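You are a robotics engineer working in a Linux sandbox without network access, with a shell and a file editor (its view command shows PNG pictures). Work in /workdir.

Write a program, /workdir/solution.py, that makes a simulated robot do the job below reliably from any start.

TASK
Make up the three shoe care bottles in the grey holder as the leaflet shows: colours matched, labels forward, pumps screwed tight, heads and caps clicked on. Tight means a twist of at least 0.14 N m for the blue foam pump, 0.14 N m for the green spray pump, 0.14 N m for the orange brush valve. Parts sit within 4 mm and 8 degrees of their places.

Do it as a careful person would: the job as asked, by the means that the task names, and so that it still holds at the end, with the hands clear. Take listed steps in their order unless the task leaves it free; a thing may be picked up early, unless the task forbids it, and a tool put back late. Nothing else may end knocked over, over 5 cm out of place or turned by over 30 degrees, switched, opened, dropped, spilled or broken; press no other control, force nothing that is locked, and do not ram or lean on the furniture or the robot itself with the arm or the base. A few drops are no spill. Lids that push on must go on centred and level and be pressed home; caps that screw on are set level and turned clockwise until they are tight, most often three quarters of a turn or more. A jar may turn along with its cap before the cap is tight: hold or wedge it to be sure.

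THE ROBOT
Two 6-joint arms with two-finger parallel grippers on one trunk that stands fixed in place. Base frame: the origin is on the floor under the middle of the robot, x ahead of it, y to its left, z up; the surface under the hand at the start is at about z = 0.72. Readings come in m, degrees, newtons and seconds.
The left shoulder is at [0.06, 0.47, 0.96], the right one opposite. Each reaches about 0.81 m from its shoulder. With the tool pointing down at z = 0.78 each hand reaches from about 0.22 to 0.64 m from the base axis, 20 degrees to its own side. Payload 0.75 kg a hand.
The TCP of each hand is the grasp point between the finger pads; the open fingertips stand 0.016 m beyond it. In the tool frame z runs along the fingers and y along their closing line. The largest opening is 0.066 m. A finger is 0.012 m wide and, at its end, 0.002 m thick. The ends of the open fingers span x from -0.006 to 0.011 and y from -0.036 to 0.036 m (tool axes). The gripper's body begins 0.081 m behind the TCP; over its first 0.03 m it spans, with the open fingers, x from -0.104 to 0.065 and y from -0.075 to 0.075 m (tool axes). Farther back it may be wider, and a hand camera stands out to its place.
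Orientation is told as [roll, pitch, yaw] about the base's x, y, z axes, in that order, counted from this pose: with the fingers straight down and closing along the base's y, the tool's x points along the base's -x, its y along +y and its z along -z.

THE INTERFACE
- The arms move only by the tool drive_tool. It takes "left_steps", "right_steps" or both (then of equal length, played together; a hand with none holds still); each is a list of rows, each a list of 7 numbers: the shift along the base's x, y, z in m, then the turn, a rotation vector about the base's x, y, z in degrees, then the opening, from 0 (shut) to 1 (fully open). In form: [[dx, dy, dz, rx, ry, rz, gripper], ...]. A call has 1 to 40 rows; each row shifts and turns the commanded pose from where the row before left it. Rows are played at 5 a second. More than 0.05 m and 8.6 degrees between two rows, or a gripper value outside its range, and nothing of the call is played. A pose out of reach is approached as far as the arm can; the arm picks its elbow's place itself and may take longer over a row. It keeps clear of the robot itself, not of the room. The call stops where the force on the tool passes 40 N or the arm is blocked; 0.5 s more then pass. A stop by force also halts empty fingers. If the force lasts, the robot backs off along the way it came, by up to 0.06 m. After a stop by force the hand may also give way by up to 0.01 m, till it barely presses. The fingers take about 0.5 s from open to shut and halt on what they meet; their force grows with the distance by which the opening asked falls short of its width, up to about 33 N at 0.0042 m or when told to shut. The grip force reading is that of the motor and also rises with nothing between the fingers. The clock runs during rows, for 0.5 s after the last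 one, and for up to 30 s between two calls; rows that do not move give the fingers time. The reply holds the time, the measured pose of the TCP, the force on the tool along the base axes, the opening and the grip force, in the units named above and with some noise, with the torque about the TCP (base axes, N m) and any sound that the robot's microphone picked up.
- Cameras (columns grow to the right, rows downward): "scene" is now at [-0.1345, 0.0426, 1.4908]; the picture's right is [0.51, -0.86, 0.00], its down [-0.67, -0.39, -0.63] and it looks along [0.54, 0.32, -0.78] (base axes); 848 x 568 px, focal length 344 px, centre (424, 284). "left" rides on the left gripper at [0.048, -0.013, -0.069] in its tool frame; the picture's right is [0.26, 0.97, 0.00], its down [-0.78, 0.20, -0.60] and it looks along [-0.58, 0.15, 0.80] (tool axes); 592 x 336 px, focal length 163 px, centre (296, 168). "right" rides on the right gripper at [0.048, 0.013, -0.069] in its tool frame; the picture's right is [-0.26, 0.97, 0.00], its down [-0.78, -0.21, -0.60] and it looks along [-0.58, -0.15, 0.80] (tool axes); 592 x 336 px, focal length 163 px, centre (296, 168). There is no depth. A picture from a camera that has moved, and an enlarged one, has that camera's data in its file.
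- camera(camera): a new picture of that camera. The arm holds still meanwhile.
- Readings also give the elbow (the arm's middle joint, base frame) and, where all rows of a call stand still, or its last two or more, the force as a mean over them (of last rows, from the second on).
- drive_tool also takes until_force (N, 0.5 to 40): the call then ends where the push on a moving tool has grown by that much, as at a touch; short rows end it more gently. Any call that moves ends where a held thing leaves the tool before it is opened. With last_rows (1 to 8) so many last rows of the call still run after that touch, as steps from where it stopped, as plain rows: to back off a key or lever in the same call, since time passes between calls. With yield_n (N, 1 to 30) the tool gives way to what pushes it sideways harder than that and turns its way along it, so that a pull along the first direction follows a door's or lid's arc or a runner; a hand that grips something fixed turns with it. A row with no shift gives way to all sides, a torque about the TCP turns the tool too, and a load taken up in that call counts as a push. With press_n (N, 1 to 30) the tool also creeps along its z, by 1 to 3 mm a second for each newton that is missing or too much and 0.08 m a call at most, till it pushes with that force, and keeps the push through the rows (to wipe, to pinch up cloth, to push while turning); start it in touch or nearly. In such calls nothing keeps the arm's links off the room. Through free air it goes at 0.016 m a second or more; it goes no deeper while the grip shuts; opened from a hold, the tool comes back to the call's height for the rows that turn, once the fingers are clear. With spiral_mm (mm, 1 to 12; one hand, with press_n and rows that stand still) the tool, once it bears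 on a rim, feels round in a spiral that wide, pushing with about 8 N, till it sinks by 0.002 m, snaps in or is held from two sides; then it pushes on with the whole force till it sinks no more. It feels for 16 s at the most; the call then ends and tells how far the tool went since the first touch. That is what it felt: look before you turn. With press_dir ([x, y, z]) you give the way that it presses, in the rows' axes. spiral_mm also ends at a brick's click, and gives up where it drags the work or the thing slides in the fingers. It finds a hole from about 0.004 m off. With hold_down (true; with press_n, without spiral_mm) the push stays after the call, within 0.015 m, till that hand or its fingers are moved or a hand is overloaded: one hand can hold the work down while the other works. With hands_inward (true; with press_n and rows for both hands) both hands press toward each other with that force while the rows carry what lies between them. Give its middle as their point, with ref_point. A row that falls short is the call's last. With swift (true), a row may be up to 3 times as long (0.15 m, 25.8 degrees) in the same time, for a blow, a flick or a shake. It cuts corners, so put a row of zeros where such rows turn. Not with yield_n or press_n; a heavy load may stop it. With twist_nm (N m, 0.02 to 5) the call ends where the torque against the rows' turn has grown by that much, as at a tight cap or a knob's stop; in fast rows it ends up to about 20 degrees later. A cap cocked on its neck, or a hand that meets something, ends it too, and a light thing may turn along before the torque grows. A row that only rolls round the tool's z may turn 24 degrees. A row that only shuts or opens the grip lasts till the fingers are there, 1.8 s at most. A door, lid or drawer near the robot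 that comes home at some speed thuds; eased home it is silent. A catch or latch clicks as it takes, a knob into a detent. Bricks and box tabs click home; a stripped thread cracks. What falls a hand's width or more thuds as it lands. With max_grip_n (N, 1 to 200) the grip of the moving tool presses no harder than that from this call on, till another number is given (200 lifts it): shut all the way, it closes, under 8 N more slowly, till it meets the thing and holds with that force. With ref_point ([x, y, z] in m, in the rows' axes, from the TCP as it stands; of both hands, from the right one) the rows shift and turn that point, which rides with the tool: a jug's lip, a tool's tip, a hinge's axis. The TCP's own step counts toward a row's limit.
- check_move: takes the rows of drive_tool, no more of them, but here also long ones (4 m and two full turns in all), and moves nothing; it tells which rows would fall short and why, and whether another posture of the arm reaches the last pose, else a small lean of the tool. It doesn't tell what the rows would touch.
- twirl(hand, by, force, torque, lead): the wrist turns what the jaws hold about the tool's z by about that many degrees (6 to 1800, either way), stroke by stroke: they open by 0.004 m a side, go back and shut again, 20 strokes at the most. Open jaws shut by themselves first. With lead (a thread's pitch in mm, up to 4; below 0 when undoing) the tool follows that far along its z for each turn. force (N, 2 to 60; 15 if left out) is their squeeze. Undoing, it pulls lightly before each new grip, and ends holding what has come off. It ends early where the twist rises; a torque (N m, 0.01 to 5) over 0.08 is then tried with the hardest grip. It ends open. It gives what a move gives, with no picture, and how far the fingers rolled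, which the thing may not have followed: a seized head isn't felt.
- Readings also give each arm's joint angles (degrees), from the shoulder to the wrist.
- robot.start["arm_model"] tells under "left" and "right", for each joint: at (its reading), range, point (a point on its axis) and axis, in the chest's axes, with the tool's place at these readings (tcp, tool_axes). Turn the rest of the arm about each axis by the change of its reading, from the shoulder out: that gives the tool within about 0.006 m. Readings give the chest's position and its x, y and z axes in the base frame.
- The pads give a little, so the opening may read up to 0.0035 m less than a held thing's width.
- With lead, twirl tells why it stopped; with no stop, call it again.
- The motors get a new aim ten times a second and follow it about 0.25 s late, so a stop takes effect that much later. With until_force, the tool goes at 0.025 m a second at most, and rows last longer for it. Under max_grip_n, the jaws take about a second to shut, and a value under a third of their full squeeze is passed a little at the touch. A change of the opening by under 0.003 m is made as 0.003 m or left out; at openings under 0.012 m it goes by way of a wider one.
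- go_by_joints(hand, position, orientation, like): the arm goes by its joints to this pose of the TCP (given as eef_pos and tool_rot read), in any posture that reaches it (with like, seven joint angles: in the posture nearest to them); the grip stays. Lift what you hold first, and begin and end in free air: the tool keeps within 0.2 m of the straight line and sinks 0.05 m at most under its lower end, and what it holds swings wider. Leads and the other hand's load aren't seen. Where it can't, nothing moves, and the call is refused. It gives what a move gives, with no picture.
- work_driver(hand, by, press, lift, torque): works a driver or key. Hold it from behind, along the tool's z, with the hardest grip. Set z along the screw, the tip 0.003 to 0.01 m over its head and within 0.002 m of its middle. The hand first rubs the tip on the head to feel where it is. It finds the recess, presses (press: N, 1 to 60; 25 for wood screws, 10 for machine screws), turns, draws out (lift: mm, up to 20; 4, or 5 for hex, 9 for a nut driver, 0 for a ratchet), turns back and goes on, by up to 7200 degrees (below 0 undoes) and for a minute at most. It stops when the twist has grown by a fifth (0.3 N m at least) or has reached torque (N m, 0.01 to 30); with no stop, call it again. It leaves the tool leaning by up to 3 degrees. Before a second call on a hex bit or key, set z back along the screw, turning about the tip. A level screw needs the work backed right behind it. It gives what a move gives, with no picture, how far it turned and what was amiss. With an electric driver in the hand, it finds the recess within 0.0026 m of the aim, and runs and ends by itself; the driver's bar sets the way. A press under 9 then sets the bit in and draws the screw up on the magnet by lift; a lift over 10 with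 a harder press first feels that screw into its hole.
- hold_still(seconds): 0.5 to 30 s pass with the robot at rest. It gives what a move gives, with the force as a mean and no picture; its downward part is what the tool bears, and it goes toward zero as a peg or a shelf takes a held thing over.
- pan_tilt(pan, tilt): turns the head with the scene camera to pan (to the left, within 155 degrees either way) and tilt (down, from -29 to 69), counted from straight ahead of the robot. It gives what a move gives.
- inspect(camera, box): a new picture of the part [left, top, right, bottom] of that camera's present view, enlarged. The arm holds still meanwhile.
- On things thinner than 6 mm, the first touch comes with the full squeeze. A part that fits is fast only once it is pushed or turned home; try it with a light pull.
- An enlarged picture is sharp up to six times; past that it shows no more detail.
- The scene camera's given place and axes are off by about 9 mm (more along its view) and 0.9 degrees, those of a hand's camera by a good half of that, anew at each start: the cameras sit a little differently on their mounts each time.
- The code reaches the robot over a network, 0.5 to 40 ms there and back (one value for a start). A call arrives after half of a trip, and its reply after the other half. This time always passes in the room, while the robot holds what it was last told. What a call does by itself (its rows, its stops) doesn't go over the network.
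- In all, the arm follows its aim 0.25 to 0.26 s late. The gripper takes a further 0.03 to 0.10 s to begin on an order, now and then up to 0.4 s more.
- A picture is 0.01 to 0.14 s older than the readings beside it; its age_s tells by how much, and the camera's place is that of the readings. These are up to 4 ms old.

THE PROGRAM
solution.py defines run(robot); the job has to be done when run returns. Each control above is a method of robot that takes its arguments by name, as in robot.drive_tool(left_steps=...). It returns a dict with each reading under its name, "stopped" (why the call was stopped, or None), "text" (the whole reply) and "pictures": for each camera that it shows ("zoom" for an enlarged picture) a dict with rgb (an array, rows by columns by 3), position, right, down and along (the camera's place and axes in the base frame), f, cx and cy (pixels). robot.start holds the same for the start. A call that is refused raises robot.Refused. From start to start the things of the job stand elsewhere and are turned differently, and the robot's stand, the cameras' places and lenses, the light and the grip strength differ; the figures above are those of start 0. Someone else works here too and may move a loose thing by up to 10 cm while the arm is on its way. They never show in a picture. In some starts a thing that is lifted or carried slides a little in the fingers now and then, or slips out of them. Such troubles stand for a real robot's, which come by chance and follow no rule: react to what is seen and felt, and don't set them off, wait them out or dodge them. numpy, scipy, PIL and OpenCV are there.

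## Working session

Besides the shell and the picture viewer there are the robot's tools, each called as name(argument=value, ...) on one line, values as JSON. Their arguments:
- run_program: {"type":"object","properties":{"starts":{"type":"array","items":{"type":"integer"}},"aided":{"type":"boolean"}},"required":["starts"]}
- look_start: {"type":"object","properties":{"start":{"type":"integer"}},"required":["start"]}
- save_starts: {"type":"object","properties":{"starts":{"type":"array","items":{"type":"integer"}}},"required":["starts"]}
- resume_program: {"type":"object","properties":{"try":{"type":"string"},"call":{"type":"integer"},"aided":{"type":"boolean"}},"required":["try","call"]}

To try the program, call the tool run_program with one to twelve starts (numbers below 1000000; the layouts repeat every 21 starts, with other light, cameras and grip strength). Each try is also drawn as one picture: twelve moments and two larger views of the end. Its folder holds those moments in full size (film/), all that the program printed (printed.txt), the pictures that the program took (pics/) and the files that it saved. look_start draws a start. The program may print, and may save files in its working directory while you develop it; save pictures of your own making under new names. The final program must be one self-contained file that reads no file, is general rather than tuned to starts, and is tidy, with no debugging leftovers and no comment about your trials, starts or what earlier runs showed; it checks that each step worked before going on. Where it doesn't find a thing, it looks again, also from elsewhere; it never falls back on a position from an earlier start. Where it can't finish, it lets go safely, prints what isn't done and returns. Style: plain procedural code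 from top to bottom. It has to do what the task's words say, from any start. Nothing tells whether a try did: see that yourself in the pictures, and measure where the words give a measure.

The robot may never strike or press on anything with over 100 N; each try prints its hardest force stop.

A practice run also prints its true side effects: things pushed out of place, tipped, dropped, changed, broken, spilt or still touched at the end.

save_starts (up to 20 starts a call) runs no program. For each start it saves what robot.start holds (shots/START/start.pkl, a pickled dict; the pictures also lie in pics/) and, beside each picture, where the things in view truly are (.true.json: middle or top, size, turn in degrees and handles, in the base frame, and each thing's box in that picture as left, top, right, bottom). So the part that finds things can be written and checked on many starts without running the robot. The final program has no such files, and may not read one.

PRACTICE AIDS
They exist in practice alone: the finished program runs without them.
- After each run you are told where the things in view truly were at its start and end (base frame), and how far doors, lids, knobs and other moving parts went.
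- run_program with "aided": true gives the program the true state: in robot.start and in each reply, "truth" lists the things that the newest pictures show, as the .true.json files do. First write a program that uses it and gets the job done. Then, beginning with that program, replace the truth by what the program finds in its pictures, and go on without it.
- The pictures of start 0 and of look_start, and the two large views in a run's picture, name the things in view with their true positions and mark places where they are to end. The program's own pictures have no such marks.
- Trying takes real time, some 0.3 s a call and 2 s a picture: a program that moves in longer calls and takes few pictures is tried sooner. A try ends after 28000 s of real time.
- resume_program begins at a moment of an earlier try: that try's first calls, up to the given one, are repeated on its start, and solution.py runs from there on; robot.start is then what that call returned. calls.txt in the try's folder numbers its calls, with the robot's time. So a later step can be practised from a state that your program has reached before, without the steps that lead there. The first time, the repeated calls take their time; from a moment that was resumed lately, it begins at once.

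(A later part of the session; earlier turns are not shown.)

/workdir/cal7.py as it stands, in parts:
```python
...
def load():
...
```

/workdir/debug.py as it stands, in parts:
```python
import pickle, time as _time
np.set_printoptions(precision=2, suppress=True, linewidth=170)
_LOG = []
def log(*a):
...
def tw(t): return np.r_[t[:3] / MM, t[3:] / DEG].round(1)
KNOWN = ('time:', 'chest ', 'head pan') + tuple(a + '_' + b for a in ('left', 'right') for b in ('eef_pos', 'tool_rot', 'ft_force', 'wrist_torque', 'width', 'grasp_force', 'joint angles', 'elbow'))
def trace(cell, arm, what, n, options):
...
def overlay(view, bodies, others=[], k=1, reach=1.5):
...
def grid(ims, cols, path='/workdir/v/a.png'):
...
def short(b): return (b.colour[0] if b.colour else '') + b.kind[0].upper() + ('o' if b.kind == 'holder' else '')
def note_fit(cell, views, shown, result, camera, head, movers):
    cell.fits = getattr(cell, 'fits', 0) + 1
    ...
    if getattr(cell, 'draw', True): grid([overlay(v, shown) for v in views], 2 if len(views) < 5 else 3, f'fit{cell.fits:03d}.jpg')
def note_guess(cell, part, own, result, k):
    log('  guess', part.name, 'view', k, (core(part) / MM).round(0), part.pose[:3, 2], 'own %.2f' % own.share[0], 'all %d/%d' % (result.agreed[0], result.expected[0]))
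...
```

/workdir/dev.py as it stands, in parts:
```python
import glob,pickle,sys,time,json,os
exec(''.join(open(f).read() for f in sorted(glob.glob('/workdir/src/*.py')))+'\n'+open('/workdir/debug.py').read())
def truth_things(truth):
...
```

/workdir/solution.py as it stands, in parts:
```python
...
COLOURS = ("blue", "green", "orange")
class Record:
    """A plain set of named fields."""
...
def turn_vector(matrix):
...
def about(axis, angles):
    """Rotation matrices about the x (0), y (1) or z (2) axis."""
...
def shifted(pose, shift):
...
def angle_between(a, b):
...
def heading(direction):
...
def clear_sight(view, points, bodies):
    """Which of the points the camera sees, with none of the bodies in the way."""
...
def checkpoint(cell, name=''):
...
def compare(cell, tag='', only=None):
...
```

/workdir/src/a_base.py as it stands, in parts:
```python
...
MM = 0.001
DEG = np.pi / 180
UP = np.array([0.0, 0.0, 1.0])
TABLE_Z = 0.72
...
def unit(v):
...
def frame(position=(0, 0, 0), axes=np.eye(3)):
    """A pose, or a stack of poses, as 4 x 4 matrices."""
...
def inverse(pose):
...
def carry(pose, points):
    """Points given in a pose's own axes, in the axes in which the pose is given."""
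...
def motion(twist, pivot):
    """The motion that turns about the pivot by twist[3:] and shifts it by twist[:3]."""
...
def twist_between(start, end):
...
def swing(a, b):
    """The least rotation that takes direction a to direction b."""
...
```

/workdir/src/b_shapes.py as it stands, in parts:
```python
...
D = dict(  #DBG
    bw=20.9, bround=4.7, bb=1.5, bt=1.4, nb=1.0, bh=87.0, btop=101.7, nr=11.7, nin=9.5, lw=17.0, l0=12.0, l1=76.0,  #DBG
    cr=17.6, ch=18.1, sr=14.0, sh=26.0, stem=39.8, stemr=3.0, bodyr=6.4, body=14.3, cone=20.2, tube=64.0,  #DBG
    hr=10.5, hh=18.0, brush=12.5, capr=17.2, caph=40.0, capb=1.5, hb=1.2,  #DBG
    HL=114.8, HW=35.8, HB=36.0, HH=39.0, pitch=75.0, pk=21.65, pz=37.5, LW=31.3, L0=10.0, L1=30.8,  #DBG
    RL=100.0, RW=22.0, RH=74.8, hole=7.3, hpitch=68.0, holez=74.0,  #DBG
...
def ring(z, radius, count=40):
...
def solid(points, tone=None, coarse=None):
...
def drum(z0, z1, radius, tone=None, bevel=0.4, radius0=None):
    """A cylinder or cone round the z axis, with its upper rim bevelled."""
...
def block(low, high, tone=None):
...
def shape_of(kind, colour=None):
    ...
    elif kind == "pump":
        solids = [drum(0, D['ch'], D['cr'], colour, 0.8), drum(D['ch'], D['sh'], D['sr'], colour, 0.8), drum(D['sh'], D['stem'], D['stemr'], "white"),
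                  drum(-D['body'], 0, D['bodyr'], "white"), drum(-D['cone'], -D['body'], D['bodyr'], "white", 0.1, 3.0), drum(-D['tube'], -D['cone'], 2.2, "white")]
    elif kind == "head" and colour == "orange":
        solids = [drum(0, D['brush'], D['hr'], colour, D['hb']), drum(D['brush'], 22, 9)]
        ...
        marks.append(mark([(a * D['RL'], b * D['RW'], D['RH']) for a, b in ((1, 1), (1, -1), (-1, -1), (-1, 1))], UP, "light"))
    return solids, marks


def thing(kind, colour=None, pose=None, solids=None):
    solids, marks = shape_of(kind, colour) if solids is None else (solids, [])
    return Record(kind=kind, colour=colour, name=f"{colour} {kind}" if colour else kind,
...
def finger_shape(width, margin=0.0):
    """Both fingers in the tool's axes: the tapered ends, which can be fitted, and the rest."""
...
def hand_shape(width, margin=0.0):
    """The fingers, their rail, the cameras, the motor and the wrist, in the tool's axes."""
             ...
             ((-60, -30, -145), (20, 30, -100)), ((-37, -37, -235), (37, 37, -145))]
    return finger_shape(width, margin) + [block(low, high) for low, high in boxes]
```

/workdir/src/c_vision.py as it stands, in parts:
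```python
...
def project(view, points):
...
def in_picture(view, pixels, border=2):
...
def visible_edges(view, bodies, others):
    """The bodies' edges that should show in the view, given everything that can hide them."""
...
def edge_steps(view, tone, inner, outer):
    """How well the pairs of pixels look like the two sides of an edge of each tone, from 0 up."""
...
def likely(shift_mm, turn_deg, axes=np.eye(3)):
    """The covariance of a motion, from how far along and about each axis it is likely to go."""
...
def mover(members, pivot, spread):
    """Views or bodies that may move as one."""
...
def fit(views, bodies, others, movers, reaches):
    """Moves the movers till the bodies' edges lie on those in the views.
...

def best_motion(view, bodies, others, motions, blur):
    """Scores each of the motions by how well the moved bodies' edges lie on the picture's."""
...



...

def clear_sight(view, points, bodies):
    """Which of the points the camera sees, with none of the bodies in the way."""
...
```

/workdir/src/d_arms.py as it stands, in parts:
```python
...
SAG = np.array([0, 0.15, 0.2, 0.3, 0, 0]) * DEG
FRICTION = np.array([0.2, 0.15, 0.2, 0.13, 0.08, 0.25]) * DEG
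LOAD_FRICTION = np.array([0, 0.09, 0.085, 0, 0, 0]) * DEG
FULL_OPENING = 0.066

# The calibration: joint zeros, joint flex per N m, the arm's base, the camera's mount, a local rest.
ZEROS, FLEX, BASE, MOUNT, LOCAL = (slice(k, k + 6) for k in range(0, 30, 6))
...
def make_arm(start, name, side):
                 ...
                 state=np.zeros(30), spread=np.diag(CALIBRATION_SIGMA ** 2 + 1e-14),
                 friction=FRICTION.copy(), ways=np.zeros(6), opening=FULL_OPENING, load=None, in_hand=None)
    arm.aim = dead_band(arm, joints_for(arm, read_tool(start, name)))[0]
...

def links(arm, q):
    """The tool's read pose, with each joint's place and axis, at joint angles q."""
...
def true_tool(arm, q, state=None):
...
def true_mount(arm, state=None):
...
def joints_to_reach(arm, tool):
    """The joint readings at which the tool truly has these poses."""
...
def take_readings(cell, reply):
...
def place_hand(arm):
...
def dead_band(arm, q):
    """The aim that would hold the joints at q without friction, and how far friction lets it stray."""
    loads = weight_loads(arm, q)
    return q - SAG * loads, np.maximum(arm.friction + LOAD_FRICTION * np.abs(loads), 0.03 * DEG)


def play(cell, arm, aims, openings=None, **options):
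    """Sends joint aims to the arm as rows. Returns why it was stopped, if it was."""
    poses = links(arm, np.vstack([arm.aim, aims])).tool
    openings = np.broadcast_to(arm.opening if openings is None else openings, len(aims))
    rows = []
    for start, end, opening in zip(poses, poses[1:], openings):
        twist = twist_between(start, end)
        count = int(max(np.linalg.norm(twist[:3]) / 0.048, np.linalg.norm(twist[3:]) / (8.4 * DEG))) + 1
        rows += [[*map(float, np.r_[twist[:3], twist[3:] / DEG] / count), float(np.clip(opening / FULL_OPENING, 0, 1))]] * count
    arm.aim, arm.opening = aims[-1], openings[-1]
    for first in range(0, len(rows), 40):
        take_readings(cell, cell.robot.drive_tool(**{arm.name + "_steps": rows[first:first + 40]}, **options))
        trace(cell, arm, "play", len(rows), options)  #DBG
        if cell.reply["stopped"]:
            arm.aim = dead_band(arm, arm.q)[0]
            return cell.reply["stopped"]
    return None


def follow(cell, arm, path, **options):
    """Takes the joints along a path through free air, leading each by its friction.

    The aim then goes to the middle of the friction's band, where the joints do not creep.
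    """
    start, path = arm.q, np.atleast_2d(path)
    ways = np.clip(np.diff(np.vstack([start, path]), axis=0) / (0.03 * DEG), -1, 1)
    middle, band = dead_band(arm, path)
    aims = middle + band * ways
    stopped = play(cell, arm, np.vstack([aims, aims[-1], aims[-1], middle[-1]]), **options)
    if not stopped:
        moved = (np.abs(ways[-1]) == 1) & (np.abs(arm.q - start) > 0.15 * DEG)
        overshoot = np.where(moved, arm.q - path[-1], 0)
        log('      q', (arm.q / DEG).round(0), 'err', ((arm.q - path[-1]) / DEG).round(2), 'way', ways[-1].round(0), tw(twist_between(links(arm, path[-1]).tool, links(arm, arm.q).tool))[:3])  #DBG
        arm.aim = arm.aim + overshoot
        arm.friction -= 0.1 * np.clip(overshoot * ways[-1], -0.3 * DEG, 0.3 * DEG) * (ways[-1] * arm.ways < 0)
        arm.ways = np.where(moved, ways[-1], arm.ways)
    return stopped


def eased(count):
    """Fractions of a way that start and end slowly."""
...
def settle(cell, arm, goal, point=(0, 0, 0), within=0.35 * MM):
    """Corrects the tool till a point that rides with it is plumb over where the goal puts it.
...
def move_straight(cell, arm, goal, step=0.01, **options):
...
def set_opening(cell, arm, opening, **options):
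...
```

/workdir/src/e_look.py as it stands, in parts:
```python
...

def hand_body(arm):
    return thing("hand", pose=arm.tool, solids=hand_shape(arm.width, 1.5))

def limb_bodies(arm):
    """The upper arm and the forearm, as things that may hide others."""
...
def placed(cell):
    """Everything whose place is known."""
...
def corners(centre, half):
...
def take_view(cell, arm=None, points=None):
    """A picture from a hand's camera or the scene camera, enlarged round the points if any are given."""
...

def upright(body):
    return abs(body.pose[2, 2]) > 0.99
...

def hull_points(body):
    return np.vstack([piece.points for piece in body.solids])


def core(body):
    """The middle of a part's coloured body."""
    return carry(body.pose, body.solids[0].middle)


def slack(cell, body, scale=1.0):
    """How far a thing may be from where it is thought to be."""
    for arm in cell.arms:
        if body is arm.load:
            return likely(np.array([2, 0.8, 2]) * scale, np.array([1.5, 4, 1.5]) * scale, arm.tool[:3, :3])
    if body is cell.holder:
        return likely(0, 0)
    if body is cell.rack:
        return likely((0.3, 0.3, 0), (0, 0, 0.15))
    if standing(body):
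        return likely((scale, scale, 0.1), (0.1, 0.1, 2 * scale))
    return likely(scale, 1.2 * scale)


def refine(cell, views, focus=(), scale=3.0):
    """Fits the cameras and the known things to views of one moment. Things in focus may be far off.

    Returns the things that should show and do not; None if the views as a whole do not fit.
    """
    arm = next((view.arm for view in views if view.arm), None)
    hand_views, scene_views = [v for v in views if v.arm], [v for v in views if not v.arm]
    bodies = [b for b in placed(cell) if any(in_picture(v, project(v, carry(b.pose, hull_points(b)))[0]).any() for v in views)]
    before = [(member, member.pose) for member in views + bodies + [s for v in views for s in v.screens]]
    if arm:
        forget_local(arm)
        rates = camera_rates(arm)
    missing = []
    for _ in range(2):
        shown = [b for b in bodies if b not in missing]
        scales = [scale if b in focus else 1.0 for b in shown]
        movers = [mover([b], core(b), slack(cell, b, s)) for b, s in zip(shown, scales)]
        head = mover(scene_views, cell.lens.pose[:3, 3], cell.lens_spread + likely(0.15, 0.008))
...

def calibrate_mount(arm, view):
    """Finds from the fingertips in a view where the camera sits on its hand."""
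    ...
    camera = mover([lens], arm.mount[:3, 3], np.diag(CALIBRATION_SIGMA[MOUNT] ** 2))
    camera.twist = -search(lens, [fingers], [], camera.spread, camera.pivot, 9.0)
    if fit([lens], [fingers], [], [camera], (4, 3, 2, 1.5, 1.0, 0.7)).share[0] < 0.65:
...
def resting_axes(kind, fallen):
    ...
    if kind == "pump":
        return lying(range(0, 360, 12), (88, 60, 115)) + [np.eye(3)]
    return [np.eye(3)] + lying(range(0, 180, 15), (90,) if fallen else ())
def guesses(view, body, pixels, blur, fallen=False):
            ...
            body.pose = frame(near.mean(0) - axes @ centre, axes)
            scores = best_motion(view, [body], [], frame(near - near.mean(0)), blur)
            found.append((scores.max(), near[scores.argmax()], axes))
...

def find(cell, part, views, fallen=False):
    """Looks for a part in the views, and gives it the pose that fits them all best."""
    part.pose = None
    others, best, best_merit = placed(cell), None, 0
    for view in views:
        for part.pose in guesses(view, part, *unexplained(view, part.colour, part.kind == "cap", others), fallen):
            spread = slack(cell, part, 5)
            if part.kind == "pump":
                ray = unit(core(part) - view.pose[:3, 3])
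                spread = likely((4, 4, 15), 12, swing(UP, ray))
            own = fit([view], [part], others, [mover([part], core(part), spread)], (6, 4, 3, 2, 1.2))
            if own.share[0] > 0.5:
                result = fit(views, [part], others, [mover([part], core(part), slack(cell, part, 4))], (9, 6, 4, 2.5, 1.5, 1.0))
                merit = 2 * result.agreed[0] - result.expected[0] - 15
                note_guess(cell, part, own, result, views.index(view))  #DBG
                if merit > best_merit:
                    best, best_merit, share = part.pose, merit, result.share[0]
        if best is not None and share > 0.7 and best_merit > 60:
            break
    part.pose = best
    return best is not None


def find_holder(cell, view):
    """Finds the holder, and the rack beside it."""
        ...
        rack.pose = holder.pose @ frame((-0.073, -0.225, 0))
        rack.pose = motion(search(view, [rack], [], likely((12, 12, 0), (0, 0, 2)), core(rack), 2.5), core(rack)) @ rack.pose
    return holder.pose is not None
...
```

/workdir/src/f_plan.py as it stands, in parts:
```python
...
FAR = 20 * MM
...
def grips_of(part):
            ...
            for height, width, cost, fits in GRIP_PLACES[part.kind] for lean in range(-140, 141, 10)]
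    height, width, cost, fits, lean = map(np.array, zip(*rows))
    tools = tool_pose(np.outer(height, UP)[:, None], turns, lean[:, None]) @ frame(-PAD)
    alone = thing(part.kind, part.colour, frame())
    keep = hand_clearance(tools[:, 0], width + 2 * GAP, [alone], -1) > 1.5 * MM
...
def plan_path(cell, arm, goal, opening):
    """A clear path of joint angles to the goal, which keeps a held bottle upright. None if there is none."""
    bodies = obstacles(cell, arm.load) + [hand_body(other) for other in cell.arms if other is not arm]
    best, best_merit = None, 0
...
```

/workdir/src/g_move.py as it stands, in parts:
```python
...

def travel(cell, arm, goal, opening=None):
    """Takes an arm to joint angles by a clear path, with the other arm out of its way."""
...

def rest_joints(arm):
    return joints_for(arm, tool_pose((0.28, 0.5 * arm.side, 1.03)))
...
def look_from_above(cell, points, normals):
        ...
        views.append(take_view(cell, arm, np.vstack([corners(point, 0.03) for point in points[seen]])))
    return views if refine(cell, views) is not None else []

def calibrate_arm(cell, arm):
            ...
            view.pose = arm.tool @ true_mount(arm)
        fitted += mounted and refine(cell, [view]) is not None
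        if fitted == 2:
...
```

View /workdir/v/a.png

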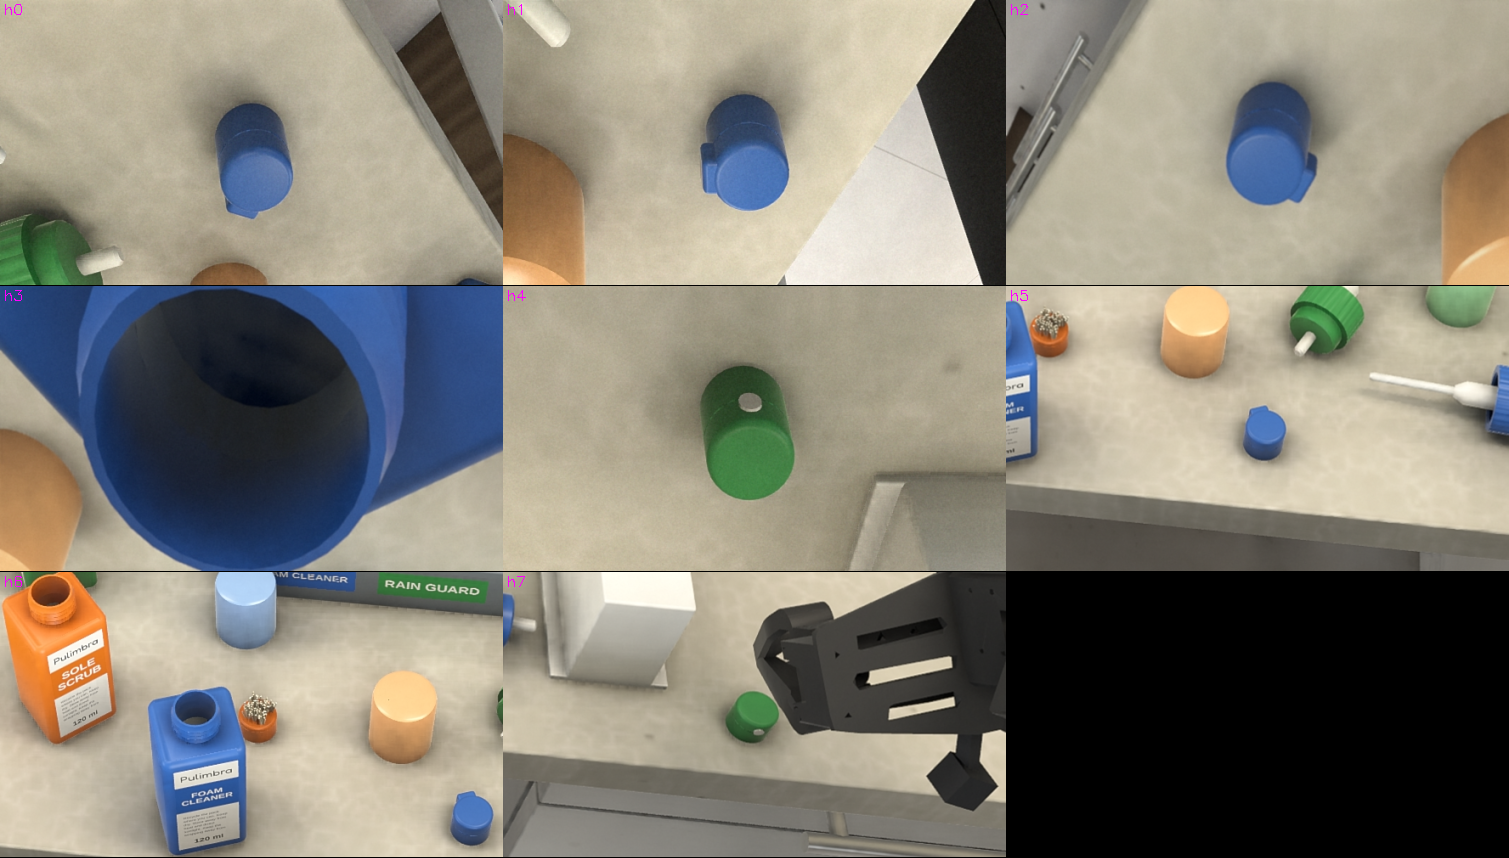

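```bash
cd /workdir && python3 - <<'EOF'
import re
def sub(path, old, new, count=1):
    s=open(path).read(); assert old in s, (path, old[:60]); open(path,'w').write(s.replace(old,new,count))
def between(path, a, b, new):
    s=open(path).read(); i=s.index(a); j=s.index(b,i) if b else len(s); open(path,'w').write(s[:i]+new+s[j:])
open('ed.py','w').write('''def sub(path, old, new, count=1):
    path='/workdir/'+path; s=open(path).read(); assert old in s, (path, old[:60]); open(path,'w').write(s.replace(old,new,count))
def between(path, a, b, new):
    path='/workdir/'+path; s=open(path).read(); i=s.index(a); j=s.index(b,i) if b else len(s); open(path,'w').write(s[:i]+new+s[j:])
''')
# shapes
between('src/b_shapes.py', '''        solids = [drum(0, D['ch']''', '''    elif kind == "head" and''', '''        valve = [ring(2, D['bodyr']), ring(-D['body'], D['bodyr']), ring(-D['cone'], 3.0)]
        solids = [drum(0, D['ch'], D['cr'], colour, 0.8), drum(D['ch'] - 2, D['sh'], D['sr'], colour, 0.8),
                  drum(D['sh'] - 2, D['stem'], D['stemr'], "white"), solid(np.vstack(valve), "white", np.vstack(valve)[::4]),
                  drum(-D['tube'], 2 - D['cone'], 2.2, "white")]
''')
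# search over several views
between('src/c_vision.py', '''def best_motion(''', '''def clear_sight''', '''def motion_scores(view, edges, motions, blur):
    """Scores each of the motions by how well the moved edges lie on the picture's, within a blur in pixels."""
    if not len(edges.places):
        return np.zeros(len(motions))
    pick = slice(None, None, len(edges.places) // 250 + 1)
    pixels = project(view, carry(motions, edges.places[pick]))[0].swapaxes(0, 1)
    across = blur * edges.normals[pick, None]
    steps = edge_steps(view, edges.tone[pick], pixels - across, pixels + across)
    return np.mean(np.minimum(steps, np.where(edges.tone[pick] < 3, 3, 2)[:, None]) * in_picture(view, pixels), axis=0)


def search(views, bodies, others, spread, pivot, reach_mm):
    """The motion, within a spread, that best lays the bodies on the pictures."""
    draws, twist = np.random.default_rng(0).normal(size=(2000, 6)) @ np.linalg.cholesky(spread).T, np.zeros(6)
    sights = [(view, visible_edges(view, bodies, others)) for view in views]
    for scale, share in ((1.3, 1), (0.45, 0.7), (0.15, 0.4)):
        twists, scores = twist + scale * draws, np.zeros(len(draws))
        axes = Rotation.from_rotvec(twists[:, 3:]).as_matrix()
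        motions = frame(pivot + twists[:, :3] - axes @ pivot, axes)
        for view, edges in sights:
            if len(edges.places):
                blur = share * reach_mm * MM * view.f / np.median(project(view, edges.places)[1])
                scores += len(edges.places) * motion_scores(view, edges, motions, max(blur, 1.5))
        twist = twists[scores.argmax()] if scores.any() else twist
    return twist


''')
sub('src/e_look.py','scores = best_motion(view, [body], [], frame(near - near.mean(0)), blur)','scores = motion_scores(view, visible_edges(view, [body], []), frame(near - near.mean(0)), blur)')
sub('src/e_look.py','-search(lens, [fingers], [], camera.spread, camera.pivot, 9.0)','-search([lens], [fingers], [], camera.spread, camera.pivot, 4.0)')
sub('src/e_look.py','search(view, [rack], [], likely((12, 12, 0), (0, 0, 2)), core(rack), 2.5)','search([view], [rack], [], likely((12, 12, 0), (0, 0, 2)), core(rack), 7.0)')
between('src/e_look.py','def upright(body)','def calibrate_mount','''def hull_points(body):
    return np.vstack([piece.points for piece in body.solids])


def core(body):
    """The middle of a part's coloured body."""
    return carry(body.pose, body.solids[0].middle)


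def standing(body):
    return abs(body.pose[2, 2]) > 0.99


def flat_on_table(body):
    """Whether a thing stands or lies square on the table."""
    square = standing(body) or abs(body.pose[2, 2]) < 0.02
    return square and abs(carry(body.pose, hull_points(body))[:, 2].min() - TABLE_Z) < 0.8 * MM


def slack(cell, body, scale=1.0):
    """How far a thing may be from where it is thought to be."""
    for arm in cell.arms:
        if body is arm.load:
            return likely(np.array([0.7, 0.4, 0.7]) * scale, np.array([0.5, 1.0, 0.5]) * scale, arm.tool[:3, :3])
    if body is cell.holder:
        return likely(0, 0)
    if body is cell.rack:
        return likely((0.3, 0.3, 0), (0, 0, 0.15))
    if flat_on_table(body):
        return likely((scale, scale, 0.03), (0.02, 0.02, 2 * scale))
    return likely(0.5 * scale, (0.3 if standing(body) else 1.2) * scale)


def merit_of(result):
    return 2 * result.agreed[0] - result.expected[0]


def refit(cell, body, views):
    """Tries poses round a thing's present one, and keeps the one that fits the views best."""
    start, others, tries = body.pose, placed(cell), []
    for scale in (0, 3, 8):
        body.pose = start
        moved = mover([body], core(body), slack(cell, body, max(scale, 1)))
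        if scale:
            moved.twist = search(views, [body], others, moved.spread, moved.pivot, 0.4 * scale)
            body.pose, moved.twist = motion(moved.twist, moved.pivot) @ start, np.zeros(6)
        result = fit(views, [body], others, [moved], (3, 2, 1.2, 1.0) if scale else ())
        tries.append((merit_of(result) - 2 * scale, result.share[0], body.pose))
    log("  refit", body.name, [(int(m), round(s, 2), tw(twist_between(start, p))) for m, s, p in tries])  #DBG
    _, share, pose = max(tries, key=lambda each: each[0])
    body.pose = pose if share > 0.5 else start
    return share


def refine(cell, views, focus=(), scale=2.0):
    """Fits the cameras and the known things to views of one moment. Things in focus may be further off.

    Each thing is left with the number of edge samples that should show, and the share of them that do.
    Returns whether the views as a whole fit.
    """
    for body in placed(cell):
        body.expected, body.share = 0, 0
    bodies = [b for b in placed(cell) if any(in_picture(v, project(v, carry(b.pose, hull_points(b)))[0]).any() for v in views)]
    loads = [arm.load for arm in cell.arms]
    before = {member: member.pose for member in views + bodies + [s for v in views for s in v.screens]}
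    head = mover([v for v in views if not v.arm], cell.lens.pose[:3, 3], cell.lens_spread + likely(0.15, 0.008))
    hands, reach = {}, 2.5 * scale if focus else 2.5
    for number, arm in enumerate(cell.arms):
        own = [v for v in views if v.arm is arm]
        if own or arm.load in bodies:
            forget_local(arm)
            rates = camera_rates(arm)
            riders = [v.screens[number] for v in views] + [b for b in bodies if b is arm.load]
            hand = hands[arm] = mover(own + riders, (arm.tool @ true_mount(arm))[:3, 3], rates @ arm.spread @ rates.T + likely(0.05, 0.02))
            hand.rates = rates
            if own and np.sqrt(np.trace(hand.spread[:3, :3]) + 0.06 * np.trace(hand.spread[3:, 3:])) > 5 * MM:
                hand.twist = -search(own[:1], [b for b in bodies if b not in loads], [], hand.spread, hand.pivot, 6.0)
                reach = max(reach, 9)
    movers = [mover([b], core(b), slack(cell, b, scale if b in focus else 1.0)) for b in bodies]
    reaches = [r for r in (9, 6, 4) if r < 1.3 * reach] + [2.5, 1.5, 1.0]
    result = fit(views, bodies, [], movers + [head, *hands.values()], reaches)
    note_fit(cell, views, bodies, result, hands, head, movers)  #DBG
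    good = result.share > 0.5
    if result.agreed[good].sum() < max(40, 0.35 * result.expected.sum()):
        for member, pose in before.items():
            member.pose = pose
        return False
    cell.lens.pose, cell.lens_spread = motion(head.twist, head.pivot) @ cell.lens.pose, head.remains
    for body, moved, expected, share in zip(bodies, movers, result.expected, result.share):
        body.expected, body.share = expected, share
        if share < 0.5 and body not in loads:
            body.pose = before[body]
        if body.colour and expected > 30 and share < (0.7 if body in focus else 0.45):
            body.share = refit(cell, body, views)
    for arm, hand in hands.items():
        learn(arm, hand.rates, hand)
        if arm.load is not None:
            arm.in_hand = inverse(true_tool(arm, arm.q)) @ arm.load.pose
        place_hand(arm)
    return True


''')
between('src/e_look.py','def find(cell','def find_holder','''def find(cell, part, views, fallen=False):
    """Looks for a part in the views, and gives it the pose that fits them all best."""
    part.pose = None
    others, best, best_merit = placed(cell), None, 15
    for view in views:
        for guess in guesses(view, part, *unexplained(view, part.colour, part.kind == "cap", others), fallen):
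            part.pose = guess
            for on_table in [True] * flat_on_table(part) + [False] * (part.kind == "pump"):
                part.pose = guess
                free = likely((4, 4, 15), 12, swing(UP, unit(core(part) - view.pose[:3, 3])))
                own = fit([view], [part], others, [mover([part], core(part), slack(cell, part, 5) if on_table else free)], (6, 4, 3, 2, 1.2))
                if own.share[0] > 0.5:
                    result = fit(views, [part], others, [mover([part], core(part), slack(cell, part, 4))], (9, 6, 4, 2.5, 1.5, 1.0))
                    merit = merit_of(result) * (1 if on_table else 0.85)
                    note_guess(cell, part, own, result, views.index(view))  #DBG
                    if merit > best_merit:
                        best, best_merit, share = part.pose, merit, result.share[0]
        if best is not None and share > 0.7 and best_merit > 75:
            break
    part.pose = best
    return best is not None


''')
sub('src/e_look.py','(88, 60, 115)','(90, 60, 115)')
sub('src/g_move.py','return views if refine(cell, views) is not None else []','return views if refine(cell, views) else []')
sub('src/g_move.py','fitted += mounted and refine(cell, [view]) is not None','fitted += mounted and refine(cell, [view])')
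between('debug.py','def note_fit','def note_guess','''def note_fit(cell, views, shown, result, hands, head, movers):
    cell.fits = getattr(cell, 'fits', 0) + 1
    big = [f"{short(b)}{tw(m.twist)}" for b, m in zip(shown, movers) if np.abs(tw(m.twist)).max() > 0.7]
    log(f"FIT {cell.fits}", *[f"{a.name[0]}{tw(h.twist)}" for a, h in hands.items()], 's%s' % tw(head.twist) if head.members else '', ' '.join(f"{short(b)}:{int(a)}/{int(n)}" for b, a, n in zip(shown, result.agreed, result.expected) if n > 0), *big)
    if getattr(cell, 'draw', True): grid([overlay(v, shown) for v in views], 2 if len(views) < 5 else 3, f'fit{cell.fits:03d}.jpg')
''')
sub('debug.py',"'joint angles', 'elbow'))","'joint angles', 'elbow', 'mean force')) + ('left joints allow', 'right joints allow')")
sub('debug.py',"linewidth=170)","linewidth=170, formatter={'float': lambda v: '%g' % round(v, 2)})")
# arms
sub('src/d_arms.py',"friction=FRICTION.copy(), ways=np.zeros(6), opening=FULL_OPENING, load=None, in_hand=None)","friction=np.ones(6), servo_spread=np.tile(np.diag([(0.4 * DEG) ** 2, 0.3 ** 2]), (6, 1, 1)),\n                 opening=FULL_OPENING, load=None, in_hand=None)")
sub('src/d_arms.py',"return q - SAG * loads, np.maximum(arm.friction + LOAD_FRICTION * np.abs(loads), 0.03 * DEG)","return q - SAG * loads, arm.friction * (FRICTION + LOAD_FRICTION * np.abs(loads))")
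between('src/d_arms.py','def play(cell','def eased','''def play(cell, arm, aims, openings=None, **options):
    """Sends joint aims to the arm as rows. Returns why it was stopped, if it was."""
    poses = links(arm, np.vstack([arm.aim, aims])).tool
    openings = np.broadcast_to(arm.opening if openings is None else openings, len(aims))
    rows, reached = [], []
    for start, end, aim, opening in zip(poses, poses[1:], aims, openings):
        twist = twist_between(start, end)
        count = int(max(np.linalg.norm(twist[:3]) / 0.048, np.linalg.norm(twist[3:]) / (8.4 * DEG))) + 1
        rows += [[*map(float, np.r_[twist[:3], twist[3:] / DEG] / count), float(np.clip(opening / FULL_OPENING, 0, 1))]] * count
        reached += [aim] * count
    arm.aim, arm.opening = aims[-1], openings[-1]
    for first in range(0, len(rows), 40):
        take_readings(cell, cell.robot.drive_tool(**{arm.name + "_steps": rows[first:first + 40]}, **options))
        trace(cell, arm, "play", len(rows), options)  #DBG
        astray = np.abs(arm.q - reached[first:first + 40][-1])[:3].max() > 9 * DEG
        if cell.reply["stopped"] or astray:
            lose_aim(arm)
            return cell.reply["stopped"] or "the arm fell short"
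    return None


def lose_aim(arm):
    """After a stop the aim is only known to be near the arm."""
    arm.aim = dead_band(arm, arm.q)[0]
    arm.servo_spread[:, 0, 0] += (1.0 * DEG) ** 2


def led_aims(arm, path):
    """Aims that take the joints along a path, leading each by its friction; and the last lead."""
    behind, ways = arm.q, []
    for q in path:
        behind = np.clip(behind, q - 0.03 * DEG, q + 0.03 * DEG)
        ways.append((q - behind) / (0.03 * DEG))
    middle, band = dead_band(arm, path)
    return middle + band * ways, (band * ways)[-1]


def follow(cell, arm, path, free=True, **options):
    """Takes the joints along a path, and in free air learns their friction from where they stop.

    The aim then goes to the middle of the friction's band, where the joints do not creep.
    """
    start, path = arm.q, np.atleast_2d(path)
    aims, lead = led_aims(arm, path)
    stopped = play(cell, arm, np.vstack([aims, aims[-1], aims[-1], aims[-1] - lead]), **options)
    log('      err', ((arm.q - path[-1]) / DEG).round(2), 'way', np.sign(lead), tw(twist_between(links(arm, path[-1]).tool, links(arm, arm.q).tool))[:3], arm.friction)  #DBG
    if free and not stopped:
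        driven = np.abs(lead) > 0.99 * dead_band(arm, path[-1])[1]
        overshoot = np.where(driven | (np.abs(arm.q - start) > 0.1 * DEG), arm.q - path[-1], 0)
        far = np.abs(arm.q - start).max()
        arm.servo_spread += np.diag([0.03 * DEG + 0.003 * far, 0.01 + 0.08 * far]) ** 2
        rates = np.c_[np.ones(6), lead / arm.friction]
        shared = np.einsum("jab,jb->ja", arm.servo_spread, rates)
        gain = shared / (np.sum(shared * rates, 1) + (0.06 * DEG) ** 2)[:, None] * (overshoot != 0)[:, None]
        arm.aim = arm.aim + gain[:, 0] * overshoot
        arm.friction = np.clip(arm.friction - gain[:, 1] * overshoot, 0.3, 2.5)
        arm.servo_spread -= gain[:, :, None] * shared[:, None]
    return stopped


''')
EOF
cat t1.py | head -40; cat t9.py | head -40
```

```text
from dev import *
os.chdir('/workdir/v')
run_=sys.argv[1]
start,truth,L=pickle.load(open(f'/workdir/runs/{run_}/log.pkl','rb'))
cell=Record(arms=[make_arm(start,'left',1),make_arm(start,'right',-1)],holder=thing('holder'),rack=thing('rack'),parts=[thing(k,c) for k in ('bottle','cap','pump','head') for c in COLOURS])
take_readings(cell,start)
for a in cell.arms: a.q=joints_for(a,tool_pose((0.28,0.5*a.side,1.03))); place_hand(a)
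cell.lens=lens_of(L[0][2]); p0=cell.lens.pose; t=time.time()
v=view_from(cell,None,L[0][2]); print(find_holder(cell,v),cell.holder.pose[:3,3],time.time()-t)
views=[view_from(cell,None,l[2]) for l in L[1:7]]
print(calibrate_scene(cell,views),cell.holder.pose[:3,3],(inverse(cell.holder.pose)@cell.rack.pose)[:3,3]*1000,tw(twist_between(p0,cell.lens.pose)),time.time()-t)
T=truth_things(truth)
for p in cell.parts:
    t=time.time(); ok=find(cell,p,views); tr=T.get(p.name)
    print(p.name,ok,'%.1fs'%(time.time()-t),ok and tr and (carry(p.pose,(hull_points(p).max(0)+hull_points(p).min(0))/2)-tr.truth['centre'])*1000)
print(refine(cell,views))
for k in range(7,len(L),2):
    arm=cell.arms[L[k][0]=='right']; take_readings(cell,L[k][1]); t=time.time()
    if not arm.state.any(): print('mount',calibrate_mount(arm,view_from(cell,arm,L[k+1][2])),tw(arm.state[MOUNT]))
    vs=[view_from(cell,arm,L[k+j][2]) for j in (0,1)]
    r=refine(cell,vs); print(arm.name,r and [b.name for b in r],(arm.state[ZEROS]/DEG).round(1),tw(arm.state[BASE]),tw(arm.state[MOUNT]),'%.1fs'%(time.time()-t))
    for b in cell.parts[:3]: print('   ',b.name,label_evidence(b,vs[0],placed(cell)).astype(int).tolist(), round(wrap(heading(T[b.name].pose[:3,0])-heading(b.pose[:3,0]))/(np.pi/2))%4)
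from dev import *
LY=pickle.load(open('layouts.pkl','rb'))
print(len(HAND_POINTS))
start=pickle.load(open('shots/0/start.pkl','rb'))
def make(s):
    H,ps=LY[s]
    cell=Record(arms=[make_arm(start,'left',1),make_arm(start,'right',-1)],holder=thing('holder',pose=frame(H)),rack=thing('rack',pose=frame(H+(-.073,-.225,0))),parts=[thing(k,c,ps[f'{c} {k}']) for k in ('bottle','pump','head','cap') for c in COLOURS])
    cell.bench=bench(cell.holder)
    for p in cell.parts: p.grips=G[p.name]; p.failed=[]
    return cell
G={f'{c} {k}':grips_of(thing(k,c)) for k in ('bottle','pump','head','cap') for c in COLOURS}
def goal_of(cell,p):
    return cell.holder.pose@frame((0,.075*(1-COLOURS.index(p.colour)),dict(bottle=3,pump=3+90,head=3+88+29,cap=3+88+18)[p.kind]*MM))
if __name__=='__main__':
  for k in ('bottle','pump','head','cap'): print(k,(G['blue '+k].lean/DEG).round().tolist())
  for s in map(int,sys.argv[1:]):
    cell=make(s); t=time.time(); out=[]
    for p in cell.parts:
        txt=short(p)+':'
        for n in range(3):
            plan=plan_move(cell,p,goal_of(cell,p))
            if plan is None: txt+='NONE'; break
            txt+='%s%d%s(%.1f)'%('LR'[plan.arm],round(p.grips.lean[plan.grip]/DEG),'' if p.grips.fits[plan.grip] else 'w%d'%(p.grips.width[plan.grip]*1000),plan.cost); p.pose=plan.pose
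            if plan.final: break
        p.pose=goal_of(cell,p); out.append(txt)
    print(s,' '.join(out),'%.0fs'%(time.time()-t),flush=True)
```

```bash
cd /workdir && python3 - <<'EOF'
from ed import *
between('src/g_move.py','def travel(cell','def rest_joints','''def travel(cell, arm, goal, opening=None, alone=True):
    """Takes an arm to joint angles by a clear path; alone, it first sends the other arm out of its way."""
    if alone and np.abs(other_arm(cell, arm).q - rest_joints(other_arm(cell, arm))).max() > 6 * DEG:
        retire(cell, other_arm(cell, arm))
    opening = arm.opening if opening is None else opening
    for _ in range(3):
        if np.abs(goal - arm.q).max() < 2.5 * DEG and opening == arm.opening:
            return
        path = plan_path(cell, arm, goal, arm.width if arm.load is not None else opening)
        if path is None:
            raise Trouble("no clear path")
        arm.opening = opening
        stopped = follow(cell, arm, path)
        if stopped and stopped != FELL_SHORT:
            raise Trouble(stopped)
    if np.abs(goal - arm.q).max() > 5 * DEG:
        raise Trouble(FELL_SHORT)


def retire(cell, arm):
    travel(cell, arm, rest_joints(arm), alone=False)


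''')
sub('src/d_arms.py','or "the arm fell short"','or FELL_SHORT')
sub('src/d_arms.py','FULL_OPENING = 0.066\n','FULL_OPENING = 0.066\nFELL_SHORT = "the arm fell short"\n')
sub('src/d_arms.py','def links(arm, q):','def other_arm(cell, arm):\n    return cell.arms[arm is cell.arms[0]]\n\n\ndef links(arm, q):')
sub('src/f_plan.py','bodies = obstacles(cell, arm.load) + [hand_body(other) for other in cell.arms if other is not arm]','bodies = obstacles(cell, arm.load) + [hand_body(other_arm(cell, arm), 20)] + limb_bodies(other_arm(cell, arm))')
sub('src/e_look.py','''def hand_body(arm):
    return thing("hand", pose=arm.tool, solids=hand_shape(arm.width, 1.5))''','''def hand_body(arm, margin=1.5):
    return thing("hand", pose=arm.tool, solids=hand_shape(arm.width, margin))''')
sub('src/b_shapes.py','return finger_shape(width, margin) + [block(low, high) for low, high in boxes]\n','return finger_shape(width, margin) + [block(np.subtract(low, margin), np.add(high, margin)) for low, high in boxes]\n\n')
sub('src/b_shapes.py','return solids\n\n\n\ndef','return solids\n\n\ndef')
sub('src/f_plan.py','''    height, width, cost, fits, lean = map(np.array, zip(*rows))
''','''    height, width, cost, fits, lean = map(np.array, zip(*rows))
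    cost = cost + 0.8 * (lean < 0)
''')
open('src/h_handle.py','w').write('''

# ---------------------------------------------------------------- taking and placing

SEAT_HEIGHT = dict(bottle=3 * MM, pump=89 * MM, head=29 * MM, cap=18 * MM)
PARENT = dict(pump="bottle", head="pump", cap="pump")


def part_named(cell, kind, colour):
    return next(part for part in cell.parts if (part.kind, part.colour) == (kind, colour))


def parent_of(cell, part):
    return part_named(cell, PARENT[part.kind], part.colour) if part.kind in PARENT else cell.holder


def seat_of(cell, part, above=0.0):
    """Where a part is to end, or a height above that."""
    across = 0.075 * (1 - COLOURS.index(part.colour)) if part.kind == "bottle" else 0
    return parent_of(cell, part).pose @ frame((0, across, SEAT_HEIGHT[part.kind] + above))


def tool_for(arm, pose, like=None):
    """The tool pose that gives the load this pose; a round load is turned to keep the tool like another pose."""
    turns = np.arange(0, 360, 360 if arm.load.kind == "bottle" else 0.25) * DEG
    tools = pose @ frame(axes=about(2, turns)) @ inverse(arm.in_hand)
    return tools[np.einsum("nij,ij->n", tools[:, :3, :3], (arm.tool if like is None else like)[:3, :3]).argmax()]


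def watch_place(cell, worker, points):
    """Joint angles at which the idle hand's camera sees the points from the side of the working hand's."""
    arm, count, draw = other_arm(cell, worker), 8000, cell.random.uniform
    bearing, dip, distance = draw(-np.pi, np.pi, count), draw(5 * DEG, 55 * DEG, count), draw(0.2, 0.55, count)
    axes = about(2, bearing) @ about(1, np.pi / 2 + dip)
    askew = about(2, draw(-np.pi, np.pi, count)) @ about(0, draw(-0.45, 0.3, count)) @ about(1, draw(-0.3, 0.3, count))
    cameras = frame(points.mean(0) - axes[..., 2] * distance[:, None], axes @ askew)
    tools = cameras @ inverse(true_mount(arm))
    q = joints_to_reach(arm, tools)
    own = heading(points.mean(0) - (worker.tool @ true_mount(worker))[:3, 3])
    worth = (0.25 + np.abs(np.sin(bearing - own))) * np.cos(dip) / (0.25 + distance) * (1 - 0.06 * np.abs(q - arm.q).max(1))
    usable = np.flatnonzero((posture_room(arm, q) > 6 * DEG) & (tools[:, 2, 3] > 0.84) & (tools[:, 2, 2] < 0.1))
    order = usable[np.argsort(-worth[usable])][:300]
    keep_off = obstacles(cell) + [hand_body(worker, 45)] + limb_bodies(worker)
    screens = obstacles(cell, worker.load, parent_of(cell, worker.load)) + [hand_body(worker)] + limb_bodies(worker)
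    own_hand, options = hand_shape(FULL_OPENING, 3), []
    for k in order[hand_clearance(tools[order], FULL_OPENING, keep_off, 0.8) > 0.9 * FAR][::3][:50]:
        lens = Record(**{**vars(arm.lens), "pose": cameras[k], "screens": [thing("hand", pose=tools[k], solids=own_hand)]})
        options.append((worth[k] * clear_sight(lens, points, screens).mean() ** 2, k))
    log("watch", len(usable), [(round(w, 2), int(bearing[k] / DEG), int(dip[k] / DEG), round(distance[k], 2)) for w, k in sorted(options)[::-1][:2]], "own", int(own / DEG))  #DBG
    return [q[k] for _, k in sorted(options)[::-1][:6]]


def post_watcher(cell, worker, points):
    """Brings the idle hand to where it can watch the points, if there is such a place."""
    arm = other_arm(cell, worker)
    for goal in watch_place(cell, worker, points):
        if plan_path(cell, arm, goal, FULL_OPENING) is not None:
            travel(cell, arm, goal, FULL_OPENING, alone=False)
            refine(cell, [take_view(cell, arm)])
            return


def watch(cell, part, points):
    """Looks closely at a part and the points, from both hands."""
    points = np.vstack([points, carry(part.pose, part.solids[0].points)])
    points = points.mean(0) + 1.25 * (points - points.mean(0))
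    return refine(cell, [take_view(cell, arm, points) for arm in cell.arms], [part])


def take(cell, part, plan):
    arm, grip, width = cell.arms[plan.arm], part.grips.tools[plan.grip, plan.start], part.grips.width[plan.grip]
    openings = np.minimum(width + 2 * GAP + np.arange(6, -1, -1) * 3 * MM, FULL_OPENING)
    tools = part.pose @ grip @ frame(np.outer((0, 0.02, 0.04), -UP))
    rooms = np.array([hand_clearance(tools, each, obstacles(cell, part), 0.7).min() for each in openings])
    opening = openings[np.minimum(rooms, (openings - width) / 2).argmax()]
    travel(cell, arm, joints_to_reach(arm, part.pose @ grip @ frame((0, 0, -BACK_OFF))), opening)
    refine(cell, [take_view(cell, arm)], [part])
    near = (carry(inverse(grip), part.skin)[:, 2].min() - 22 * MM).clip(-0.05, -0.015)
    move_straight(cell, arm, part.pose @ grip @ frame((0, 0, near)))
    refine(cell, [take_view(cell, arm)], [part])
    log("near", round(near, 3), tw(twist_between(part.pose @ grip @ frame((0, 0, near)), arm.tool)), "opening", opening)  #DBG
    move_straight(cell, arm, part.pose @ grip)
    settle(cell, arm, part.pose @ grip, PAD, 0.8 * MM)
    log("at grip", tw(twist_between(part.pose @ grip, arm.tool)))  #DBG
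    set_opening(cell, arm, 0, max_grip_n=200)
    in_hand = inverse(arm.tool) @ part.pose
    centre = carry(in_hand, carry(grip, PAD))
    axis = in_hand[:3, 0 if part.kind == "bottle" and abs(in_hand[1, 0]) < 0.5 else 1]
    square = swing(in_hand[:3, 2], in_hand[:3, 2] * (1, 0, 1))
    if part.kind == "bottle":
        square = swing(square @ axis, square @ axis * (1, 0, 1)) @ square
    arm.load, arm.in_hand = part, motion(np.r_[0, -centre[1], 0, turn_vector(square)], centre) @ in_hand
    move_straight(cell, arm, shifted(arm.tool, 0.04 * UP))
    refine(cell, [take_view(cell, arm)], [part])
    log("in hand", tw(twist_between(inverse(grip), arm.in_hand)))  #DBG
    arm.grip_width = arm.width
    return arm


def let_go(cell, arm, back=BACK_OFF):
    arm.load = None
    set_opening(cell, arm, min(arm.width + 2 * GAP + 2 * MM, FULL_OPENING))
    move_straight(cell, arm, arm.tool @ frame((0, 0, -back)))


def put_down(cell, arm, pose, like):
    part = arm.load
    travel(cell, arm, joints_to_reach(arm, tool_for(arm, shifted(pose, 0.03 * UP), like)))
    refine(cell, [take_view(cell, arm)], [part])
    move_straight(cell, arm, tool_for(arm, shifted(pose, -3 * MM * UP)), 0.006, free=False)
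    log("put down", tw(twist_between(pose, part.pose))[:3])  #DBG
    let_go(cell, arm)
    part.pose = motion(np.r_[0, 0, 0, turn_vector(swing(part.pose[:3, 2], part.pose[:3, 2] * ((1, 1, 0) if part.kind == "pump" else UP)))], core(part)) @ part.pose
    part.pose = shifted(part.pose, (TABLE_Z - carry(part.pose, hull_points(part))[:, 2].min()) * UP)
    refine(cell, [take_view(cell, arm)], [part])


def off_seat(cell, part, point=(0, 0, 0)):
    """How far a point of a part's axis is off its place on the seat, and how far the part leans."""
    local = inverse(seat_of(cell, part)) @ part.pose
    return carry(local, point) - point, angle_between(local[:3, 2], UP)


def line_up(cell, arm, above, points, within, end=0.0):
    """Brings the load to a height above its seat, with a place on its axis plumb over the seat."""
    part = arm.load
    for _ in range(5):
        settle(cell, arm, tool_for(arm, seat_of(cell, part, above)), carry(arm.in_hand, end * UP), 0.7 * within)
        seen = watch(cell, part, points)
        miss, lean = off_seat(cell, part, end * UP)
        log("line up", (miss / MM).round(2), round(lean / DEG, 2), tw(twist_between(seat_of(cell, part), part.pose))[5])  #DBG
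        if seen and np.linalg.norm(miss[:2]) < within and lean < 1.5 * DEG:
            return True
    return False
''')
open('exp6.py','w').write('''def bring(cell,part):
    for n in range(4):
        plan=plan_move(cell,part,seat_of(cell,part)); log('PLAN',part.name,round(plan.cost,1),'arm',plan.arm,'lean',round(part.grips.lean[plan.grip]/DEG),'w',part.grips.width[plan.grip],plan.final)
        arm=take(cell,part,plan); compare(cell,'lifted',[part]); like=plan.pose@part.grips.tools[plan.grip,plan.end]
        if plan.final: return arm,like
        put_down(cell,arm,plan.pose,like); compare(cell,'put',[part])
def run(robot):
    cell=make_cell(robot); survey(cell); compare(cell,'survey')
    checkpoint(cell,'survey')
    for part in cell.parts[:3]:
        arm,like=bring(cell,part)
        travel(cell,arm,joints_to_reach(arm,tool_for(arm,seat_of(cell,part,RISE['bottle']),like)))
        pts=carry(seat_of(cell,part,.04),corners(0,np.array([.021,.021,.006])))
        post_watcher(cell,arm,pts); watch(cell,part,pts); compare(cell,'hover',[part]); checkpoint(cell,'hover')
        for n in range(4):
            line_up(cell,arm,.0385,pts,.35*MM); compare(cell,'lined',[part])
            move_straight(cell,arm,tool_for(arm,seat_of(cell,part,.028)),.003,free=False); m=off_seat(cell,part); log('down',m[0]/MM,m[1]/DEG); compare(cell,'down',[part])
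            if m[0][2]<.031: break
            move_straight(cell,arm,tool_for(arm,seat_of(cell,part,.042)),.005,free=False)
        else: return
        for h in (.012,-.002,-.006):
            move_straight(cell,arm,tool_for(arm,seat_of(cell,part,h)),.005,free=False); m=off_seat(cell,part); log('down',h,m[0]/MM,m[1]/DEG)
        compare(cell,'bottom',[part])
        let_go(cell,arm); part.pose=seat_of(cell,part); watch(cell,part,pts); compare(cell,'placed',[part]); log('seat',off_seat(cell,part)[0]/MM)
        retire(cell,other_arm(cell,arm)); checkpoint(cell,'placed')
''')
EOF
export OMP_NUM_THREADS=1 OPENBLAS_NUM_THREADS=1; python3 t9.py 3 5 9 15 19 | tail -5; python3 build.py exp6.py; python3 -m pyflakes solution.py 2>/dev/null | head
```

```text
3 bB:L30(0.4) gB:L50(2.7) oB:L0(3.2)R30(0.5) bP:R80(3.3) gP:R70(1.2) oP:NONE bH:L20(1.3) gH:R20(1.3) oH:R20(1.8) bC:L20(0.4) gC:R20(0.5) oC:R20(0.3) 3s
5 bB:L10(0.1) gB:L20(0.3) oB:L40(1.1) bP:NONE gP:L60(0.9) oP:R140w4(11.7)R70(1.0) bH:L0(0.6) gH:L10(1.2) oH:L30(1.5) bC:L10(0.2) gC:L30(0.6) oC:R10(5.0)R30(0.4) 5s
9 bB:L20(0.2) gB:L40(0.9) oB:R40(1.3) bP:R80(1.5) gP:R-100w12(8.7)R50(0.8) oP:R80(2.2) bH:R0(5.2)R30(1.6) gH:R30(1.5) oH:L40(1.9) bC:L10(0.3) gC:R20(0.3) oC:R10(0.2) 5s
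15 bB:L0(0.1) gB:L10(0.1) oB:L30(0.5) bP:NONE gP:L70(0.9) oP:R110(4.1)R70(0.9) bH:R0(5.9)L0(0.7) gH:L0(0.7) oH:L20(1.2) bC:L10(0.3) gC:L20(0.5) oC:L20(0.3) 5s
19 bB:L30(0.5) gB:R40(0.9) oB:R20(0.3) bP:R70(1.0) gP:R70(1.0) oP:R120(4.8)R70(0.9) bH:L20(1.5) gH:L30(1.7) oH:L50(2.5) bC:R40(2.0) gC:R30(0.4) oC:R20(0.3) 4s
1689 lines
```

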